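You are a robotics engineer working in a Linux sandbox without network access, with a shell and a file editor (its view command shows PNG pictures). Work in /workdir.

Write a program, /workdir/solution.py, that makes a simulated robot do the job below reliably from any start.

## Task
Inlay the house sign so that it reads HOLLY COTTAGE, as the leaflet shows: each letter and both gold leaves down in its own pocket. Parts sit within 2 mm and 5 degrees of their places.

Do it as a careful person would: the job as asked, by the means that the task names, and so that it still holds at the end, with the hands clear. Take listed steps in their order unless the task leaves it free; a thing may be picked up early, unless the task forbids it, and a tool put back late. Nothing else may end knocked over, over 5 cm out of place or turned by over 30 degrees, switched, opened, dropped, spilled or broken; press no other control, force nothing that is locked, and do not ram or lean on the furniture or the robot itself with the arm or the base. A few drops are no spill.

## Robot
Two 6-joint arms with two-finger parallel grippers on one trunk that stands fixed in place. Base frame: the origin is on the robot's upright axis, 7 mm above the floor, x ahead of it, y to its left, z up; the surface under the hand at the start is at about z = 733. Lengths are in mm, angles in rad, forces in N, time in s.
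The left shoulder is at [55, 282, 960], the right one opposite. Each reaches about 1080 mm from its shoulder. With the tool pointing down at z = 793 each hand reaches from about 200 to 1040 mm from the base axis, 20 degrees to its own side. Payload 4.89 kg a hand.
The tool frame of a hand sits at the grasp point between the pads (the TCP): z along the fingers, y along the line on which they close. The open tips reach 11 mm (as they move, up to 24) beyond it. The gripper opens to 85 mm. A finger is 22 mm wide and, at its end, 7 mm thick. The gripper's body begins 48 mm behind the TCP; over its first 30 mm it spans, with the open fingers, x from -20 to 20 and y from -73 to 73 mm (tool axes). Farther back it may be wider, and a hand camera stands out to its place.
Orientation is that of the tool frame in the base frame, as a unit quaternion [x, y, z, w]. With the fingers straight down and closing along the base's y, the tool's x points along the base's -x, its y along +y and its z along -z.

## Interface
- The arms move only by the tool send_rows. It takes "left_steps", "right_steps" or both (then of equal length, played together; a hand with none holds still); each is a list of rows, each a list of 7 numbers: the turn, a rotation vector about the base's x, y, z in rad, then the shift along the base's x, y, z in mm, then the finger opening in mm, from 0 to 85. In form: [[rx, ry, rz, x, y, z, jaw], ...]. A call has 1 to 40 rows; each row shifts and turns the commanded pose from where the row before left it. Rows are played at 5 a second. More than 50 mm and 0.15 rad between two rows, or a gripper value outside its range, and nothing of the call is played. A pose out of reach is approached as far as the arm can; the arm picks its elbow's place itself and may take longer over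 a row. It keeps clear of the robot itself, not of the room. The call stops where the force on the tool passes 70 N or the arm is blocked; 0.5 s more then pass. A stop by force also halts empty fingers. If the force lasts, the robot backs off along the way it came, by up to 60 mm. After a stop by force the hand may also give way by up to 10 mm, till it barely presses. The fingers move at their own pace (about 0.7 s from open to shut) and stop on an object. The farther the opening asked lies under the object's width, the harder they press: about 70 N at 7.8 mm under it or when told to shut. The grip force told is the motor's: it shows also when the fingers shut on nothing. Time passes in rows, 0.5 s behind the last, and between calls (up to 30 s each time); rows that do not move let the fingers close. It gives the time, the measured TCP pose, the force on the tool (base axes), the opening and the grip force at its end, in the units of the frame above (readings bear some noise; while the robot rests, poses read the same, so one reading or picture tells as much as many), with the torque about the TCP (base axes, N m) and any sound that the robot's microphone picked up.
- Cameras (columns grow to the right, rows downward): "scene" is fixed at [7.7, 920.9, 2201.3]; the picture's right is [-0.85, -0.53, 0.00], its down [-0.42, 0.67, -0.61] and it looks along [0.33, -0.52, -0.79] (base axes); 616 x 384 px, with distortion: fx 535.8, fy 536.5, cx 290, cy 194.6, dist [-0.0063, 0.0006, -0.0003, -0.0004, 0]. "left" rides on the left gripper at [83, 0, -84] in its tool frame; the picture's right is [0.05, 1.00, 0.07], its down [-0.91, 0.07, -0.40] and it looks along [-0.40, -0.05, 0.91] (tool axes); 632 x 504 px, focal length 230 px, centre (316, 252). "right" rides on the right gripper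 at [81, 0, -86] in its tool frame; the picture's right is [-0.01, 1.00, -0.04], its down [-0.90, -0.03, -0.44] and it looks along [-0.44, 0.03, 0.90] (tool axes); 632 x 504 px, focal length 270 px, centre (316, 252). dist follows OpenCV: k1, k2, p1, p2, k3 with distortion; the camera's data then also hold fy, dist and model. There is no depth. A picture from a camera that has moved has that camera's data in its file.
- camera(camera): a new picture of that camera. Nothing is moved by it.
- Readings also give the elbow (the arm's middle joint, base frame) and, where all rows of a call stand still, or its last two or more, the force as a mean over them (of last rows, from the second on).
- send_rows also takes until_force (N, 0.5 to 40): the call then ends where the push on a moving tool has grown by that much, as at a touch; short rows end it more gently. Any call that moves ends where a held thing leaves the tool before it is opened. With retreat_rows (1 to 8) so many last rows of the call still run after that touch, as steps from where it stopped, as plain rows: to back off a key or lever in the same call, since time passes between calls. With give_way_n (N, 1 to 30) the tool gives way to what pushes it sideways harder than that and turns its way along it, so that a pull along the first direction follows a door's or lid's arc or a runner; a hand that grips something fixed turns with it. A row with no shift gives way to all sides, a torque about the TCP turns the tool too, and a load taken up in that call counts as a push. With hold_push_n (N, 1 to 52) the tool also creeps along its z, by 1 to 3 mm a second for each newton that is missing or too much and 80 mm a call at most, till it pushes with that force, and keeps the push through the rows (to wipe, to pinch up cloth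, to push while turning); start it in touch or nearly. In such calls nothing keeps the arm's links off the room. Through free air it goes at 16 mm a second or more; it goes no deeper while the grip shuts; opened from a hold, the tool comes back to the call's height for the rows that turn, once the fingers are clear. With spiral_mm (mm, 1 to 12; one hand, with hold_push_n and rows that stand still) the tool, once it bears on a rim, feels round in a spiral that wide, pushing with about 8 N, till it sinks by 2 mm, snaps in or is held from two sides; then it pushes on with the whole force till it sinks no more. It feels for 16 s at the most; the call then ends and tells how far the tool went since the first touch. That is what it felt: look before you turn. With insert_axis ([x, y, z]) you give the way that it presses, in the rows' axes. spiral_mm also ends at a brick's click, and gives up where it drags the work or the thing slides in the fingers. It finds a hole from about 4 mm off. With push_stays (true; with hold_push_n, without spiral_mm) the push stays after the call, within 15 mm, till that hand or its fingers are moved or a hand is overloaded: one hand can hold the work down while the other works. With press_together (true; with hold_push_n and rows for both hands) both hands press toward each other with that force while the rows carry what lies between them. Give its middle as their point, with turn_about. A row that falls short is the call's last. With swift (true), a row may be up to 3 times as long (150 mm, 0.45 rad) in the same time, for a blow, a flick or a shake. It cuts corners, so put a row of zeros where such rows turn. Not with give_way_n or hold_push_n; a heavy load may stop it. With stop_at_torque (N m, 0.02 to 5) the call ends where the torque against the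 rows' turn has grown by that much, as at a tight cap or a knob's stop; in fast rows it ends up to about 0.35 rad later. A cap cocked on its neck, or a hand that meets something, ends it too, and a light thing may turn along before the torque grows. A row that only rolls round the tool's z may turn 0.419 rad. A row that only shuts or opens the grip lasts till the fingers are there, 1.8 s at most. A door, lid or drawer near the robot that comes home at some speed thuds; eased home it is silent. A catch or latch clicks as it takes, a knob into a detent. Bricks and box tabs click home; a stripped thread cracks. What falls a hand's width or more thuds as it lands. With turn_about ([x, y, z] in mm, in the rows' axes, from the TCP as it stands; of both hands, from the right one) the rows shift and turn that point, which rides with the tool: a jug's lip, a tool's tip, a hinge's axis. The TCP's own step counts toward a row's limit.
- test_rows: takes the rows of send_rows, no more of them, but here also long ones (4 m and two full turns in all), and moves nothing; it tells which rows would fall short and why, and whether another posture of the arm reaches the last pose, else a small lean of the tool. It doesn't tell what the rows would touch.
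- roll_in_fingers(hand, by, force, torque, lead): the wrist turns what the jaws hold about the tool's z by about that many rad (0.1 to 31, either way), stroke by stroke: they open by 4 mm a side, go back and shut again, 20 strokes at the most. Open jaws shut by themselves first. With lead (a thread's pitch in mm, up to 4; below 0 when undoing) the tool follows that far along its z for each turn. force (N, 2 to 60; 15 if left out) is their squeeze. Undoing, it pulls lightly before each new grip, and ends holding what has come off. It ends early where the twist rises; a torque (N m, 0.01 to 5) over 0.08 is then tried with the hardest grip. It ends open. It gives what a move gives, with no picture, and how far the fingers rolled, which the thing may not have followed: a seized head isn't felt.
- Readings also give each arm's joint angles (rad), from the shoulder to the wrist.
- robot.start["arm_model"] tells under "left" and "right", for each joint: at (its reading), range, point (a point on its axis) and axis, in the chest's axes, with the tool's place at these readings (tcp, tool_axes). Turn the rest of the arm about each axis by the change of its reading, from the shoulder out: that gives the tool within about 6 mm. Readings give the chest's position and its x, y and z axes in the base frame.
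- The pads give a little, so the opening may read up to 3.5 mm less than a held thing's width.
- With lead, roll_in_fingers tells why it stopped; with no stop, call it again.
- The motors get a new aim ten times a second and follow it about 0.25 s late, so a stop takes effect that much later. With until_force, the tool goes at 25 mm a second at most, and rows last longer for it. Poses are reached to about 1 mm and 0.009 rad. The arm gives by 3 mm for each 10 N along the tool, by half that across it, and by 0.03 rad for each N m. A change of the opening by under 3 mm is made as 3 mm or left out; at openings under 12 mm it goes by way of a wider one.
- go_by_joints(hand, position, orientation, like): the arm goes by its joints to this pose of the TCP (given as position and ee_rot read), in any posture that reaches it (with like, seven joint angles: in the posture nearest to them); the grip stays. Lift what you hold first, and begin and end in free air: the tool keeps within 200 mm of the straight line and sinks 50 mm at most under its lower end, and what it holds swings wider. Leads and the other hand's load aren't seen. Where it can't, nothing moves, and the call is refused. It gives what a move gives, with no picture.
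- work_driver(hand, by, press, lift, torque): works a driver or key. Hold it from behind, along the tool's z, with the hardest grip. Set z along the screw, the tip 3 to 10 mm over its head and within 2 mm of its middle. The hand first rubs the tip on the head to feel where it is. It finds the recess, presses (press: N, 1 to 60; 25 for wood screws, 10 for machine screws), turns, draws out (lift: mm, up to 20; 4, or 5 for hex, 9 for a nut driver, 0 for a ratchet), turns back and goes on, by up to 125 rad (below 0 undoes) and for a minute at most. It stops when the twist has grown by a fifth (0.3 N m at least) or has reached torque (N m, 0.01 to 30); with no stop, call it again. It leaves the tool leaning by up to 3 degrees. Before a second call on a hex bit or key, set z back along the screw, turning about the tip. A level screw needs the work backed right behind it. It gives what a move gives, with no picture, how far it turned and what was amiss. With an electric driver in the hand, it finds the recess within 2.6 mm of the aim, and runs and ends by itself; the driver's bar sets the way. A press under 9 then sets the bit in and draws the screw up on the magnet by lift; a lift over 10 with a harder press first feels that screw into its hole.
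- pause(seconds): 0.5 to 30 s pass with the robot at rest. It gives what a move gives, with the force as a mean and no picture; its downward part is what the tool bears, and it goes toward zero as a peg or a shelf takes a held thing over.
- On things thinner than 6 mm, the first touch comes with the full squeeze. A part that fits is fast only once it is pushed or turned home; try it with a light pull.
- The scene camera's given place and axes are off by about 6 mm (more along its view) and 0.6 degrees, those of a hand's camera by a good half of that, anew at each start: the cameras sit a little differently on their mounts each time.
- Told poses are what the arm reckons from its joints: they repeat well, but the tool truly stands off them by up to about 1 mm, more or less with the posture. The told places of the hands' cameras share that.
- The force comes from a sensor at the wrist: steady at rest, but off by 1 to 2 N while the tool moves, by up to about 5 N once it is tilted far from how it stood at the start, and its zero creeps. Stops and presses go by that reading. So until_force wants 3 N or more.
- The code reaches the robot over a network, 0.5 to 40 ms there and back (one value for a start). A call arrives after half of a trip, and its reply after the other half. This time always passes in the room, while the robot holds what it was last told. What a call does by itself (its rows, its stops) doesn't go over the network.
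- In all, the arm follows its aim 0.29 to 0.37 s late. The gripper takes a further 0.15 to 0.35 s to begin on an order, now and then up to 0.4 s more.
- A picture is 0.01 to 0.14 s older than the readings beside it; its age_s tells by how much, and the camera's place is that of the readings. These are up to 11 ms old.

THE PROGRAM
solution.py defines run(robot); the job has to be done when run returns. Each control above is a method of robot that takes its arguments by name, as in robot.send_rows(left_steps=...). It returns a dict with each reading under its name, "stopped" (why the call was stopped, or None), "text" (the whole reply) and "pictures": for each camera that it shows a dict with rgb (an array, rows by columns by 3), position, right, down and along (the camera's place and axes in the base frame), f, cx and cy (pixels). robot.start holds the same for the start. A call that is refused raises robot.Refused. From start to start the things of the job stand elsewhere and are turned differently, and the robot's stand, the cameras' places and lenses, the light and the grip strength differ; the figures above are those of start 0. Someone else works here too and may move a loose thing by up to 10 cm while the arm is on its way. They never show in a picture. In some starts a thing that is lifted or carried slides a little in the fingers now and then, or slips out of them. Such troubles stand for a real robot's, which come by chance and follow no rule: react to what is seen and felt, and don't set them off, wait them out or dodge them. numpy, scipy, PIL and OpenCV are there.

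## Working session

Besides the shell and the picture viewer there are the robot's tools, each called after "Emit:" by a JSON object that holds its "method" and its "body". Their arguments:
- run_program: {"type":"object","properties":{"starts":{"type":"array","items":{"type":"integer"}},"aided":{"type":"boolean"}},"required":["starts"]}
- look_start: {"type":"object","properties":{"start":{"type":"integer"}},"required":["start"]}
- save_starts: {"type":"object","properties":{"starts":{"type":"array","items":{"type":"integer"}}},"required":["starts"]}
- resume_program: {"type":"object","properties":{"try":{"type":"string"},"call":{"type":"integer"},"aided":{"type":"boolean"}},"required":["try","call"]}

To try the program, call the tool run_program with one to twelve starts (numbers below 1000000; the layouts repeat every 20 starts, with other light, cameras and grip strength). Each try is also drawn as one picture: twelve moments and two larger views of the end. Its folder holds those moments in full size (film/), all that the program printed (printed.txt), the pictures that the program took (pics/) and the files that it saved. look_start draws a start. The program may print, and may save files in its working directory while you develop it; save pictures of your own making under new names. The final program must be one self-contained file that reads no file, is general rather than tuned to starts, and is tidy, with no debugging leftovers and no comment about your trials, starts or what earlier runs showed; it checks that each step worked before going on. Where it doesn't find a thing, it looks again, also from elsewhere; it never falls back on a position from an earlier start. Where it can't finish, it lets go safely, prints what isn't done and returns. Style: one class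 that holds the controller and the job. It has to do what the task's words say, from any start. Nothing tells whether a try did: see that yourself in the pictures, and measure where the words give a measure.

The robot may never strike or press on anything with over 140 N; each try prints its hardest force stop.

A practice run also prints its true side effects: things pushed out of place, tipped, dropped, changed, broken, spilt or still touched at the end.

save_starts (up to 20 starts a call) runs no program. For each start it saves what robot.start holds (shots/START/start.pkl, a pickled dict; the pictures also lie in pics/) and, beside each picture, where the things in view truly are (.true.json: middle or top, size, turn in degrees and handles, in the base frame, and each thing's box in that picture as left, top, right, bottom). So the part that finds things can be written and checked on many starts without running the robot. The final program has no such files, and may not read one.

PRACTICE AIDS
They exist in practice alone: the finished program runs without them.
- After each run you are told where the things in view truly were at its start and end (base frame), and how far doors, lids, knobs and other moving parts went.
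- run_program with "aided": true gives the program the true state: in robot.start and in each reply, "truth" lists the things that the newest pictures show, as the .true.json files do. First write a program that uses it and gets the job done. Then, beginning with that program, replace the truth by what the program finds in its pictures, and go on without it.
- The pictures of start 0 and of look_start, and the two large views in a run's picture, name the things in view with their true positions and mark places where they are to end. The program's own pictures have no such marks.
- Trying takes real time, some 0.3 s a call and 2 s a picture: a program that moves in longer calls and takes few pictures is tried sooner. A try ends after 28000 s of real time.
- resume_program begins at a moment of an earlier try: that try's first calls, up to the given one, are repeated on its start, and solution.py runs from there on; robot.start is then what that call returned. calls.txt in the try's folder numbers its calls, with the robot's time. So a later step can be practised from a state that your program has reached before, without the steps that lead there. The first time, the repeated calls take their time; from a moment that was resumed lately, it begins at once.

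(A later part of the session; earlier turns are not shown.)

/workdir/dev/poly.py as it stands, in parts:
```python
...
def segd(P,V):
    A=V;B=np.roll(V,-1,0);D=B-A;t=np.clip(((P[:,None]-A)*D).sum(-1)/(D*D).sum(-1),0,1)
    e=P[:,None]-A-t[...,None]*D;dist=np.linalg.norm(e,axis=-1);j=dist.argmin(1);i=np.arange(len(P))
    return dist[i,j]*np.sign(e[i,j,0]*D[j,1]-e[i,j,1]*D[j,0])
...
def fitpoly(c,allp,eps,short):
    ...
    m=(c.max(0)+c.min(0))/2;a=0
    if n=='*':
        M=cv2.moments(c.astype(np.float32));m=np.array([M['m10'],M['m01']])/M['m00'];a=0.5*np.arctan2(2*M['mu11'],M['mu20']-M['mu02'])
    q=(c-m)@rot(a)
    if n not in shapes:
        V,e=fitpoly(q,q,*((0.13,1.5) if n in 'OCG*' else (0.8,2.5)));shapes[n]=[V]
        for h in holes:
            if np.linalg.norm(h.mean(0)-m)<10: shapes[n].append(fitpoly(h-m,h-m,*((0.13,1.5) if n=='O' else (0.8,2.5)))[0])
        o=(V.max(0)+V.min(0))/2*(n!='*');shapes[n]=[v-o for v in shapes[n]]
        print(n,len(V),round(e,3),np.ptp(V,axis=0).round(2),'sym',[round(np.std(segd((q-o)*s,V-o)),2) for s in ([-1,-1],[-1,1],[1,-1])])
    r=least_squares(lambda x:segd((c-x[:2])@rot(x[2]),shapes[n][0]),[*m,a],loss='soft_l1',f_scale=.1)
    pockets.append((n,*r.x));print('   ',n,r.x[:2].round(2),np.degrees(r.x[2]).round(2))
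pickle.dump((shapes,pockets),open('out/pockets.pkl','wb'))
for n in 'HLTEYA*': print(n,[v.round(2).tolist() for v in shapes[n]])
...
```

```bash
cd /workdir && cat > dev/vis0.py <<'E'
import numpy as np, cv2, pickle, time
from types import SimpleNamespace
from scipy.spatial.transform import Rotation
from scipy.ndimage import gaussian_filter1d, maximum_filter
from numpy.lib.stride_tricks import sliding_window_view
def pose(p=(0,0,0),turn=(0,0,0)):
    T=np.eye(4);T[:3,:3]=Rotation.from_rotvec(turn).as_matrix();T[:3,3]=p;return T
def flat(p,yaw): return pose(p,(0,0,yaw))
def apply(T,P): return P@T[:3,:3].T+T[:3,3]
def yaw_of(T): return np.arctan2(T[1,0]-T[0,1],T[0,0]+T[1,1])
def make_view(p,d=np.zeros(6)):
    T=np.eye(4);T[:3,:3]=Rotation.from_matrix(np.stack([p['right'],p['down'],p['along']],1)).as_matrix();T[:3,3]=p['position']
    rgb=p['rgb'].astype(np.float32)
    return SimpleNamespace(rgb=rgb,told=T,pose=T@pose(d[:3],d[3:6]),f=p['f'],c=np.array([p['cx'],p['cy']])-0.5)
def project(v,P):
    q=(P-v.pose[:3,3])@v.pose[:3,:3];return q[...,:2]/np.maximum(q[...,2:],1)*v.f+v.c
def unproject(v,uv,z):
    d=np.concatenate([(uv-v.c)/v.f,np.ones(uv.shape[:-1]+(1,))],-1)@v.pose[:3,:3].T
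    return v.pose[:3,3]+d*((z-v.pose[2,3])/np.minimum(d[...,2:],-1e-3))
def sample(img,uv):
    uv=uv.astype(np.float32);return cv2.remap(img,uv[...,0],uv[...,1],cv2.INTER_LINEAR,borderMode=cv2.BORDER_REPLICATE)
def outline(rings,step,trim=1.0):
    P=[];N=[]
    for V in rings:
        D=np.roll(V,-1,0)-V;l=np.linalg.norm(D,axis=1);D=D/l[:,None];cum=np.r_[0,np.cumsum(l)]
        s=np.linspace(0,cum[-1],int(cum[-1]/step),endpoint=False)+step/2
        sharp=(D*np.roll(D,1,0)).sum(1)<0.75
        corners=cum[np.r_[sharp,sharp[0]]]
        if len(corners): s=s[abs(s[:,None]-corners).min(1)>trim]
        j=np.searchsorted(cum,s)-1
        P.append(V[j]+D[j]*(s-cum[j])[:,None]);N.append(np.c_[D[j,1],-D[j,0]])
    P=np.concatenate(P);N=np.concatenate(N);return np.c_[P,0*P[:,0]],np.c_[N,0*P[:,0]]
def shrink(V,c):
    D=np.roll(V,-1,0)-V;D/=np.linalg.norm(D,axis=1)[:,None];n=np.c_[D[:,1],-D[:,0]];m=np.roll(n,1,0)
    return V-c*(n+m)/(1+(n*m).sum(1))[:,None]
def fit_part(v,P,N,T,thick,reaches=(4,3,2,1.5,1.5),sig=(50,50,5,.1,.1,1,.3),prior=None):
    prior=T if prior is None else prior;grow=0
    for reach in reaches:
        W=apply(T,P);uv=project(v,W);t=project(v,apply(T,P+0.1*np.cross([0,0,1],N)))-uv;t/=np.linalg.norm(t,axis=1)[:,None];n=np.c_[-t[:,1],t[:,0]]
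        wall=((project(v,apply(T,P-[0,0,thick]))-uv)*n).sum(1)
        use=(wall<0.3)|(wall>3.5)
        s=np.arange(-reach-3,reach+3.1,.5);q=uv[:,None]+n[:,None]*s[:,None]
        prof=sum(sample(v.rgb,q+t[:,None]*k) for k in(-.8,0,.8))/3
        top=sample(v.rgb,project(v,apply(T,P[:,None]-N[:,None]*np.array([2.5,3.5,4.5])[:,None]))).mean(1)[:,None]
        prof=prof/(top.mean(-1,keepdims=True)+10)
        g=np.linalg.norm(gaussian_filter1d(prof,1.2,axis=1,order=1,mode='nearest'),axis=-1)*2
        pk=(g>=np.roll(g,1,1))&(g>np.roll(g,-1,1))&(abs(s)<=reach)
        sc=pk*g/(g+.1)*np.exp(-.5*(s/reach)**2);j=np.clip(sc.argmax(1),1,len(s)-2);i=np.arange(len(P))
        a,b,c=g[i,j-1],g[i,j],g[i,j+1];off=s[j]+.25*(a-c)/np.minimum(a-2*b+c,-1e-9)
        w0=use*pk[i,j]*b/(b+.1);off=np.where(pk[i,j],off,9)
        tgt=uv+n*off[:,None]
        for _ in range(3):
            def res(x):
                U=T@pose(x[:3],x[3:6]);E=np.linalg.inv(prior)@U
                return np.r_[((project(v,apply(U,P))-tgt)*n).sum(1)+grow+x[6],np.r_[E[:3,3],Rotation.from_matrix(E[:3,:3]).as_rotvec(),grow+x[6]]/sig*.5]
            r=res(np.zeros(7));J=np.stack([(res(e*1e-4)-r)/1e-4 for e in np.eye(7)],1)
            w=np.r_[w0/np.sqrt(1+(r[:-7]/(reach*.2))**2),np.ones(7)]
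            x=-np.linalg.lstsq(J*w[:,None],r*w,rcond=None)[0];T=T@pose(x[:3],x[3:6]);grow+=x[6]
    good=(abs(r[:-7])<.6)&(b>.03)
    return SimpleNamespace(T=T,q=good[use].mean(),grow=grow,rms=np.std(r[:-7][good&use]),r=r[:-7],use=use&good,tgt=tgt)
E
cat > dev/parts.py <<'E'
import sys;sys.path.insert(0,'dev')
from vis0 import *
st,log=pickle.load(open('runs/003_start0/log.pkl','rb'))
shapes,pockets=pickle.load(open('out/pockets.pkl','rb'))
d=pickle.load(open('out/conts.pkl','rb'))[3]
tiles=[]
for idx in (26,27,35,36,37,38,39,40):
    tag,h,r=log[idx];v=make_view(r['pictures'][h],d)
    for t in r['truth']:
        if 'inlay' not in t['name']:continue
        k='*' if 'leaf' in t['name'] else t['name'][7].upper()
        T=flat([*t['centre'][:2],t['foot_top_z'][1]],np.radians(t['yaw']))
        uv=project(v,T[:3,3])
        if not(60<uv[0]<570 and 60<uv[1]<300) or np.linalg.norm(T[:3,3]-v.pose[:3,3])>200: continue
        P,N=outline([shrink(V,.4) for V in shapes[k]],1.0)
        f=fit_part(v,P,N,T,16,sig=(50,50,5,.1,.1,1,3));mm=np.linalg.norm(T[:3,3]-v.pose[:3,3])/v.f
        print(idx,k,t['yaw'],(f.T[:3,3]-T[:3,3]).round(2),np.degrees(Rotation.from_matrix(T[:3,:3].T@f.T[:3,:3]).as_rotvec()).round(2),round(f.q,2),'grow mm',round(f.grow*mm,2),round(f.rms,2))
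        g=(np.arange(448)-223.5)/8;X,Y=np.meshgrid(g,-g);uv=project(v,apply(f.T,np.stack([X,Y,0*X],-1))).astype(np.float32)
        o=cv2.remap(v.rgb,uv[...,0],uv[...,1],cv2.INTER_CUBIC).clip(0,255).astype(np.uint8)
        for p in P: cv2.circle(o,(int(p[0]*8+224),int(224-p[1]*8)),1,(255,0,0),-1)
        if (idx,k) in((26,'*'),(27,'E'),(36,'T'),(39,'G'),(27,'L'),(26,'H')): tiles.append(o)
cv2.imwrite('out/a.png',np.vstack([np.hstack(tiles[:3]),np.hstack(tiles[3:6])])[...,::-1])
E
python3 dev/parts.py
```

```text
26 H -170.0 [-0.51  0.08  1.48] [-0.53  0.06 -0.29] 1.0 grow mm -0.02 0.06
26 * 48.0 [-1.83  1.21  2.85] [-1.34 -0.65 -0.42] 0.73 grow mm -0.32 0.28
27 H -170.0 [-0.71  0.11  0.98] [-0.23 -0.13 -0.23] 0.94 grow mm 0.11 0.12
27 L -118.0 [-1.26 -0.16  1.12] [-0.24  0.02 -0.11] 0.99 grow mm 0.04 0.1
27 E 72.0 [-1.19  0.43  0.91] [-0.12 -0.48  0.  ] 0.98 grow mm 0.06 0.14
35 T -47.0 [-0.84 -0.13  0.43] [ 0.83  0.61 -0.38] 1.0 grow mm 0.05 0.05
36 T -47.0 [-2.09  0.43  2.43] [-1.27 -0.75 -0.87] 0.87 grow mm -0.08 0.15
37 T -47.0 [-0.67 -0.07  1.04] [-1.37  0.44 -0.34] 0.99 grow mm 0.02 0.13
38 G 59.0 [-0.31 -0.19  0.75] [ 1.35 -0.3   0.53] 1.0 grow mm 0.02 0.1
39 T -47.0 [-0.74  0.25  1.16] [ 0.21 -0.25 -0.23] 1.0 grow mm -0.05 0.08
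39 G 59.0 [-0.33  0.19  0.73] [0.26 0.14 0.6 ] 0.98 grow mm 0.08 0.18
40 O -86.0 [-0.03 -0.25 -2.09] [ 4.15  3.92 -6.62] 0.12 grow mm 0.1 0.33
40 G 59.0 [-0.38 -0.18  0.83] [-0.14 -1.77  0.71] 1.0 grow mm 0.03 0.15
```

View /workdir/out/a.png

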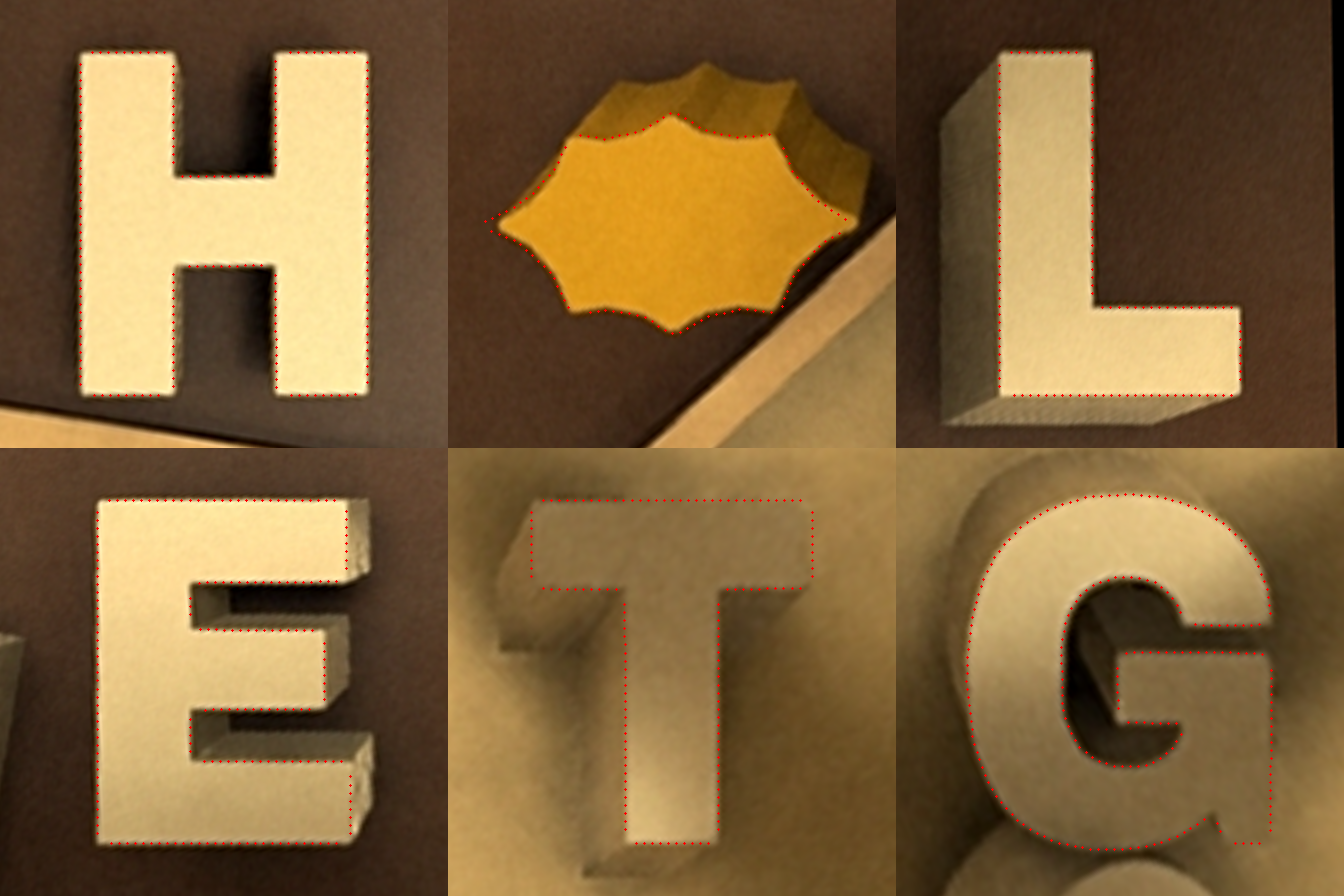

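```bash
cd /workdir && cat > dev/leaf.py <<'E'
import sys;sys.path.insert(0,'dev')
from vis0 import *
st,log=pickle.load(open('runs/003_start0/log.pkl','rb'))
shapes,pockets=pickle.load(open('out/pockets.pkl','rb'))
d=pickle.load(open('out/conts.pkl','rb'))[3]
q=np.array([[22.5,0.3],[18.5,2.6],[15,6.3],[12.8,11.2],[8.3,10.7],[4.2,11.5]])
half=np.vstack([q,[[0,13.7]],q[::-1]*[-1,1]]);V=np.vstack([half,half[::-1]*[1,-1]])
P,N=outline([V],1.0);m=abs(P[:,0])<17
g=(np.arange(624)-311.5)/12;X,Y=np.meshgrid(g,-g[120:-120])
tiles=[];im=cv2.imread('out/plq.png')[...,::-1].astype(np.float32)
for p in pockets:
    if p[0]=='*':
        W=apply(flat([p[1],p[2],0],p[3]+(np.pi if p[1]>0 else 0)),np.stack([X+.55,Y,0*X],-1));tiles.append(sample(im,W[...,:2]*[8,-8]+[1519.5,839.5])*1.8)
for idx in range(26,70):
    tag,h,r=log[idx];v=make_view(r['pictures'][h],d if h=='right' else np.zeros(6))
    for t in r['truth']:
        if 'leaf in' not in t['name']:continue
        T=flat([*t['centre'][:2],t['foot_top_z'][1]],np.radians(t['yaw']));uv=project(v,T[:3,3])
        if not(60<uv[0]<570 and 60<uv[1]<275) or np.linalg.norm(T[:3,3]-v.pose[:3,3])>165: continue
        f=fit_part(v,P[m],N[m],T,16,reaches=(8,6,4,3,2,1.5,1.5));print(idx,f.q,f.grow,f.rms,f.T[:3,3]-T[:3,3])
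        if f.q>.8:
            uv=project(v,apply(f.T,np.stack([X,Y,0*X],-1))).astype(np.float32);tiles.append(cv2.remap(v.rgb,uv[...,0],uv[...,1],cv2.INTER_CUBIC))
print(len(tiles))
tiles=tiles[:2]+[np.mean(tiles[2:],0)]+tiles[2:]
for k,t in enumerate(tiles[:3]):
    s=t[...,0] if k==2 else t[...,0]*.674-t[...,1]
    gy=gaussian_filter1d(s,3,axis=0,order=1)
    for sg in(-1,1):
        print(k,sg,[round((gy[192:192+w,int(311.5+sg*x*12)].argmin()+w-gy[192-w:192,int(311.5+sg*x*12)].argmax())/24,2).item() for x,w in((0,180),(2,175),(4,165),(8,150),(12,160),(14,130),(16,100),(18,70),(19,60),(20,50),(21,40),(22,40))])
cv2.imwrite('out/a.png',np.vstack([np.hstack(tiles[:2]),np.hstack(tiles[2:4])]).clip(0,255).astype(np.uint8)[...,::-1])
E
python3 dev/leaf.py
```

```text
26 1.0 0.014673553398597133 0.18882437766703905 [-1.68190679  1.10086109  2.54994778]
43 0.9722222222222222 0.0010989560787778038 0.2186336347542735 [-1.75233518  0.16179159  1.09401894]
46 0.9722222222222222 0.037015459095618465 0.21131922578993123 [-1.02762524  0.85766038  2.0933921 ]
56 0.20833333333333334 -0.06764397812473841 0.36595533350093706 [ 2.98479088  2.81480511 -3.17797064]
69 1.0 -0.12301993739834226 0.17381372532328765 [-0.19099302 -0.76211733 -6.59899439]
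6
0 -1 [14.08, 13.42, 12.17, 11.21, 11.54, 10.25, 6.21, 4.29, 3.29, 2.58, 2.0, 1.79]
0 1 [14.08, 13.17, 12.0, 11.12, 11.58, 9.62, 5.42, 3.17, 2.46, 1.88, 1.29, 0.83]
1 -1 [14.04, 13.58, 12.38, 11.17, 11.5, 10.79, 6.71, 4.71, 3.75, 2.83, 2.25, 1.79]
1 1 [14.04, 13.08, 11.88, 11.12, 11.54, 8.17, 5.29, 2.79, 2.25, 1.71, 1.21, 0.67]
2 -1 [13.58, 12.71, 11.58, 10.62, 11.12, 8.29, 4.92, 2.67, 2.04, 1.5, 0.92, 0.46]
2 1 [13.58, 12.67, 11.46, 10.62, 11.12, 8.58, 5.33, 3.46, 2.5, 2.0, 1.54, 1.12]
```

View /workdir/out/a.png

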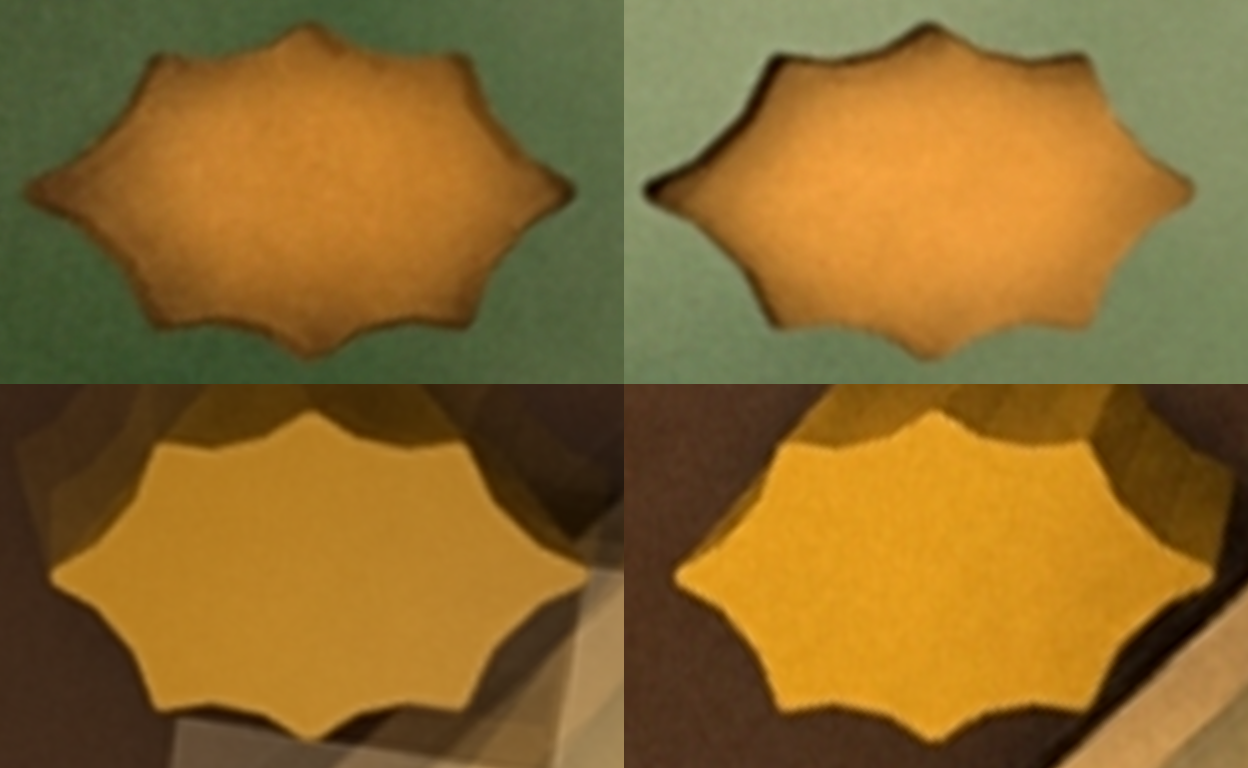

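```bash
cd /workdir && cat > dev/model.py <<'E'
import sys,io,contextlib,textwrap;sys.path.insert(0,'dev')
with contextlib.redirect_stdout(io.StringIO()): from poly import *
from vis0 import shrink
c=0.38
S={}
S['H']=[np.array([[-18.36,21.86],[-18.36,-21.86],[-6,-21.86],[-6,-5.65],[6,-5.65],[6,-21.86],[18.36,-21.86],[18.36,21.86],[6,21.86],[6,6.3],[-6,6.3],[-6,21.86]])]
S['L']=[np.array([[-15.43,21.86],[-15.43,-21.86],[15.43,-21.86],[15.43,-10.03],[-3.09,-10.03],[-3.09,21.86]])]
S['T']=[np.array([[-17.95,21.86],[-17.95,9.97],[-6.2,9.97],[-6.2,-21.86],[6.2,-21.86],[6.2,9.97],[17.95,9.97],[17.95,21.86]])]
S['E']=[np.array([[-16.2,21.86],[-16.2,-21.86],[16.2,-21.86],[16.2,-10.84],[-3.76,-10.84],[-3.76,-5.09],[12.95,-5.09],[12.95,5.6],[-3.76,5.6],[-3.76,10.8],[15.75,10.8],[15.75,21.86]])]
S['Y']=[np.array([[-20.6,21.86],[-6.03,-5.1],[-6.03,-21.86],[6.31,-21.86],[6.31,-4.94],[20.66,21.86],[7.18,21.86],[0.34,7.85],[-6.47,21.86]])]
S['A']=[np.array([[-7.06,21.86],[-20.42,-21.86],[-7.73,-21.86],[-6.25,-15.9],[5.76,-15.9],[7.4,-21.86],[20.42,-21.86],[7.03,21.86]]),np.array([[-.18,8.35],[3.05,-5.29],[-3.44,-5.29]])]
for n,cn,p in zip(names,outer,pockets):
    if n in 'OCG' and n not in S:
        q=cn-p[1:3];S[n]=[fitpoly(q,q,.22,1.9)[0]]
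        if n=='O':
            h=[h for h in holes if np.linalg.norm(h.mean(0)-p[1:3])<10][0]-p[1:3];S[n].append(fitpoly(h,h,.2,1.9)[0])
# leaf, mirror symmetric, long end at +x
up=np.array([[24.4,0],[18.9,3.2],[14.9,7.2],[12.6,11.8],[8.3,11],[4.1,12],[0,14.4],[-4.2,11.9],[-8.5,11],[-13,11.8],[-15,6.9],[-18.1,3.1],[-23,0]])
def full(u): u=u.reshape(-1,2).copy();u[[0,-1],1]=0;return np.vstack([u,u[-2:0:-1]*[1,-1]])
def f(x):
    V=full(x[6:]);o=[]
    for cn,y in((outer[0],x[:3]),(outer[6],x[3:6])):
        q=(cn[::2]-y[:2])@rot(y[2]);o.append(segd(q,V)*(cKDTree(full(up)[::3]).query(q)[0].clip(.8,1.8)-.8))
    return np.r_[o[0],o[1],(x[6:]-up.ravel())*.1]
r=least_squares(f,np.r_[-132,28.9,np.radians(140),132,28.9,np.radians(40),up.ravel()]);print(r.x[:6],np.degrees(r.x[[2,5]]),np.std(r.fun))
S['*']=[full(r.x[6:])]
txt='OUTLINES = {\n'
for n in 'HOLYCTAGE*':
    rings=[shrink(V,c) for V in S[n]];print(n,np.ptp(rings[0],axis=0),[len(v) for v in rings])
    s=' | '.join(' '.join(f'{round(x,2)+0:g},{round(y,2)+0:g}' for x,y in V) for V in rings)
    key='LEAF' if n=='*' else f'"{n}"'
    txt+=f'    {key}: '+('\n'+' '*(6+len(key))).join('"'+l+' "' for l in textwrap.wrap(s,86))[:-2]+'",\n'
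open('dev/outlines.txt','w').write(txt+'}\n');print(txt[-900:])
E
python3 dev/model.py
```

```text
[-132.21882874   28.97392588    2.4431598   132.06193214   29.00895117
    0.69953285] [139.98274518  40.08027969] 0.047462391791628436
H [35.96 42.96] [12]
O [39.12560195 44.48379283] [31, 16]
L [30.1  42.96] [6]
Y [39.98817867 42.96      ] [9]
C [36.04274466 44.55216723] [49]
T [35.14 42.96] [8]
A [39.81272896 42.96      ] [8, 3]
G [38.26428464 44.46202283] [51]
E [31.64 42.96] [12]
* [46.86296028 28.04265844] [24]
.87,2.39 1.42,2.46 -0.3,2.22 -0.34,-1.59 -0.17,-6.33 8.44,-6.5 6.37,-9.78 "
         "3.68,-11.67 -0.32,-11.84 -3.21,-10.95 -5.9,-8.38 -7.18,-4.32 -7.26,3.42 -6.53,7.05 "
         "-4.95,9.61 -2.37,11.33 1.3,11.95 4.45,11.16 6.51,9.5 8.4,5.87 16.46,5.81 19.1,5.96 "
         "18.4,10.48 17.1,13.76 15.32,16.32 13.19,18.38 10.63,19.94 7.39,21.29 2.77,22.23 "
         "-3.82,21.96 -8.54,20.48",
    "E": "-15.82,21.48 -15.82,-21.48 15.82,-21.48 15.82,-11.22 -4.14,-11.22 -4.14,-4.71 "
         "12.57,-4.71 12.57,5.22 -4.14,5.22 -4.14,11.18 15.37,11.18 15.37,21.48",
    LEAF: "24.24,0 19.24,2.41 15.23,6.26 12.71,11.27 8.07,10.73 3.91,11.6 -0.12,14.02 -4.36,11.57 "
          "-8.42,10.72 -13.1,11.28 -14.92,6.54 -18.17,2.75 -22.63,0 -18.17,-2.75 -14.92,-6.54 "
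          "-13.1,-11.28 -8.42,-10.72 -4.36,-11.57 -0.12,-14.02 3.91,-11.6 8.07,-10.73 "
          "12.71,-11.27 15.23,-6.26 19.24,-2.41",
```

Emit:
{"method": "save_starts", "body": {"starts": [20,21,22,23,24,25,26,27,28,29,30,31,32,33,34,35,36,37,38,39]}}

```text
shots/20: start.pkl, pics/000_scene.true.json, pics/000_right.true.json, pics/000_left.true.json
shots/21: start.pkl, pics/000_scene.true.json, pics/000_right.true.json, pics/000_left.true.json
shots/22: start.pkl, pics/000_scene.true.json, pics/000_right.true.json, pics/000_left.true.json
shots/23: start.pkl, pics/000_scene.true.json, pics/000_right.true.json, pics/000_left.true.json
shots/24: start.pkl, pics/000_scene.true.json, pics/000_right.true.json, pics/000_left.true.json
shots/25: start.pkl, pics/000_scene.true.json, pics/000_right.true.json, pics/000_left.true.json
shots/26: start.pkl, pics/000_scene.true.json, pics/000_right.true.json, pics/000_left.true.json
shots/27: start.pkl, pics/000_scene.true.json, pics/000_right.true.json, pics/000_left.true.json
shots/28: start.pkl, pics/000_scene.true.json, pics/000_right.true.json, pics/000_left.true.json
shots/29: start.pkl, pics/000_scene.true.json, pics/000_right.true.json, pics/000_left.true.json
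shots/30: start.pkl, pics/000_scene.true.json, pics/000_right.true.json, pics/000_left.true.json
shots/31: start.pkl, pics/000_scene.true.json, pics/000_right.true.json, pics/000_left.true.json
shots/32: start.pkl, pics/000_scene.true.json, pics/000_right.true.json, pics/000_left.true.json
shots/33: start.pkl, pics/000_scene.true.json, pics/000_right.true.json, pics/000_left.true.json
shots/34: start.pkl, pics/000_scene.true.json, pics/000_right.true.json, pics/000_left.true.json
shots/35: start.pkl, pics/000_scene.true.json, pics/000_right.true.json, pics/000_left.true.json
shots/36: start.pkl, pics/000_scene.true.json, pics/000_right.true.json, pics/000_left.true.json
shots/37: start.pkl, pics/000_scene.true.json, pics/000_right.true.json, pics/000_left.true.json
shots/38: start.pkl, pics/000_scene.true.json, pics/000_right.true.json, pics/000_left.true.json
shots/39: start.pkl, pics/000_scene.true.json, pics/000_right.true.json, pics/000_left.true.json
```

```bash
cd /workdir && cat > dev/truth.py <<'E'
import json,pickle
def things(s):
    th={}
    for c in ('scene','left','right'):
        for t in json.load(open(f'/workdir/shots/{s}/pics/000_{c}.true.json'))['things']:
            th[(t['name'],tuple(t['centre']))]=t
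    return list(th.values())
def start(s): return pickle.load(open(f'/workdir/shots/{s}/start.pkl','rb'))
def kind(t): return 'leaf' if 'leaf in' in t['name'] else t['name'][7].upper()
E
python3 -c "
import sys;sys.path.insert(0,'dev')
from truth import *
for s in range(20):
    a,b=things(s),things(s+20)
    print(s,a[0]['centre'],a[0]['size'],a[0]['yaw'],'|',b[0]['centre'],b[0]['size'],b[0]['yaw'],sum(x['centre']==y['centre'] for x in a for y in b),[t['tilt'] for t in b if t['tilt']])
"
python3 - <<'E'
import re
s=open('/workdir/dev/model.py').read()
s=s.replace("""    s=' | '.join""","""    if n=='*':
        u=np.array([[23.2,.5],[19.24,2.41],[15.23,6.26],[12.71,11.27],[8.07,10.73],[3.91,11.6],[.5,13.65],[-.75,13.65],[-4.36,11.57],[-8.42,10.72],[-13.1,11.28],[-14.92,6.54],[-18.17,2.75],[-21.9,.45]]);rings=[np.vstack([u,u[::-1]*[1,-1]])]
    if n in 'CG':
        V=rings[0]
        while True:
            a=np.roll(V,1,0);D=np.roll(V,-1,0)-a;e=abs(D[:,0]*(V-a)[:,1]-D[:,1]*(V-a)[:,0])/np.linalg.norm(D,axis=1)
            ax=np.abs(D).min(1)/np.abs(D).max(1)<0.035
            e=np.where(ax&(np.abs(V)<[19.5,10]).all(1)&(V[:,0]>-3),e/2.5,e)
            if e.min()>.085:break
            V=np.delete(V,e.argmin(),0)
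        rings=[V];print(V.round(2).tolist())
    s=' | '.join""")
open('/workdir/dev/model.py','w').write(s)
E
python3 dev/model.py | grep '^\[\['
```

```text
0 [702.0, -16.0, 745.0] [360.0, 191.0, 24.0] -179.0 | [702.0, -16.0, 745.0] [360.0, 191.0, 24.0] -179.0 8 []
1 [701.0, -45.0, 743.0] [321.0, 170.0, 21.0] -1.0 | [701.0, -45.0, 743.0] [321.0, 170.0, 21.0] -1.0 11 [11]
2 [634.0, 45.0, 744.0] [360.0, 190.0, 24.0] -18.0 | [634.0, 45.0, 744.0] [360.0, 190.0, 24.0] -18.0 16 []
3 [785.0, -30.0, 748.0] [320.0, 169.0, 21.0] -89.0 | [785.0, -30.0, 748.0] [320.0, 169.0, 21.0] -89.0 16 []
4 [693.0, 13.0, 741.0] [313.0, 166.0, 21.0] -103.0 | [693.0, 13.0, 741.0] [313.0, 166.0, 21.0] -103.0 13 []
5 [727.0, 235.0, 760.0] [325.0, 172.0, 21.0] -74.0 | [727.0, 235.0, 760.0] [325.0, 172.0, 21.0] -74.0 16 []
6 [722.0, -177.0, 756.0] [318.0, 169.0, 21.0] -178.0 | [722.0, -177.0, 756.0] [318.0, 169.0, 21.0] -178.0 15 []
7 [711.0, -19.0, 759.0] [311.0, 165.0, 20.0] -98.0 | [711.0, -19.0, 759.0] [311.0, 165.0, 20.0] -98.0 16 []
8 [752.0, -108.0, 752.0] [331.0, 175.0, 22.0] -177.0 | [752.0, -108.0, 752.0] [331.0, 175.0, 22.0] -177.0 16 []
9 [632.0, -109.0, 746.0] [353.0, 187.0, 23.0] 95.0 | [632.0, -109.0, 746.0] [353.0, 187.0, 23.0] 95.0 15 []
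10 [609.0, -82.0, 756.0] [340.0, 180.0, 22.0] 5.0 | [609.0, -82.0, 756.0] [340.0, 180.0, 22.0] 5.0 12 []
11 [534.0, -49.0, 749.0] [347.0, 184.0, 23.0] 169.0 | [534.0, -49.0, 749.0] [347.0, 184.0, 23.0] 169.0 15 []
12 [695.0, 15.0, 744.0] [334.0, 177.0, 22.0] 11.0 | [695.0, 15.0, 744.0] [334.0, 177.0, 22.0] 11.0 11 []
13 [802.0, 69.0, 746.0] [351.0, 186.0, 23.0] 86.0 | [802.0, 69.0, 746.0] [351.0, 186.0, 23.0] 86.0 15 [13]
14 [743.0, -214.0, 753.0] [348.0, 184.0, 23.0] -107.0 | [743.0, -214.0, 753.0] [348.0, 184.0, 23.0] -107.0 15 []
15 [654.0, -203.0, 752.0] [317.0, 168.0, 21.0] -19.0 | [654.0, -203.0, 752.0] [317.0, 168.0, 21.0] -19.0 14 []
16 [700.0, 58.0, 744.0] [348.0, 184.0, 23.0] -149.0 | [700.0, 58.0, 744.0] [348.0, 184.0, 23.0] -149.0 10 [12]
17 [773.0, -28.0, 753.0] [345.0, 182.0, 23.0] -75.0 | [773.0, -28.0, 753.0] [345.0, 182.0, 23.0] -75.0 15 [12]
18 [692.0, -21.0, 748.0] [342.0, 181.0, 22.0] -152.0 | [692.0, -21.0, 748.0] [342.0, 181.0, 22.0] -152.0 15 []
19 [733.0, 126.0, 762.0] [364.0, 193.0, 24.0] 179.0 | [733.0, 127.0, 762.0] [364.0, 193.0, 24.0] 179.0 12 [8, 10]
[[-3.09, 22.07], [-6.38, 21.25], [-9.37, 20.05], [-13.44, 16.68], [-15.9, 12.65], [-17.24, 8.74], [-18.03, 3.59], [-18.01, -4.54], [-16.93, -9.44], [-15.55, -13.33], [-13.64, -16.21], [-11.3, -18.66], [-7.94, -20.7], [-4.61, -21.71], [-0.92, -22.28], [4.33, -22.01], [7.55, -21.23], [10.05, -20.13], [12.49, -18.54], [14.57, -16.36], [16.31, -13.4], [17.77, -8.18], [18.01, -4.09], [7.42, -4.15], [6.9, -7.23], [5.47, -9.93], [2.38, -11.79], [-1.49, -11.71], [-4.2, -9.73], [-5.94, -5.24], [-6.29, 0.75], [-6.06, 4.56], [-5.31, 7.68], [-3.69, 10.44], [-1.2, 11.55], [1.81, 11.72], [4.18, 10.64], [5.91, 8.6], [7.16, 3.74], [17.92, 3.94], [17.64, 8.08], [16.78, 11.86], [15.44, 14.77], [14.13, 16.56], [10.71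, 19.81], [6.98, 21.43], [4.59, 22.02], [0.91, 22.28]]
[[-12.06, 18.41], [-14.87, 15.5], [-16.91, 12.07], [-18.38, 7.32], [-19.0, 2.95], [-19.16, -1.34], [-18.35, -8.53], [-16.85, -12.99], [-15.08, -16.17], [-12.61, -18.73], [-10.47, -20.17], [-7.86, -21.34], [-3.8, -22.18], [0.73, -22.24], [3.89, -21.72], [7.33, -20.58], [11.84, -17.63], [12.96, -21.53], [18.87, -21.39], [18.92, 2.2], [1.42, 2.46], [-0.3, 2.22], [-0.17, -6.33], [8.44, -6.5], [6.37, -9.78], [3.68, -11.67], [-0.32, -11.84], [-3.21, -10.95], [-5.9, -8.38], [-7.18, -4.32], [-7.26, 3.42], [-6.53, 7.05], [-4.95, 9.61], [-2.37, 11.33], [1.3, 11.95], [4.45, 11.16], [6.51, 9.5], [8.4, 5.87], [19.1, 5.96], [18.4, 10.48], [17.1, 13.76], [15.32, 16.32], [13.19, 18.38], [10.63, 19.94], [7.39, 21.29], [2.77, 22.23], [-3.82, 21.96], [-8.54, 20.48]]
```

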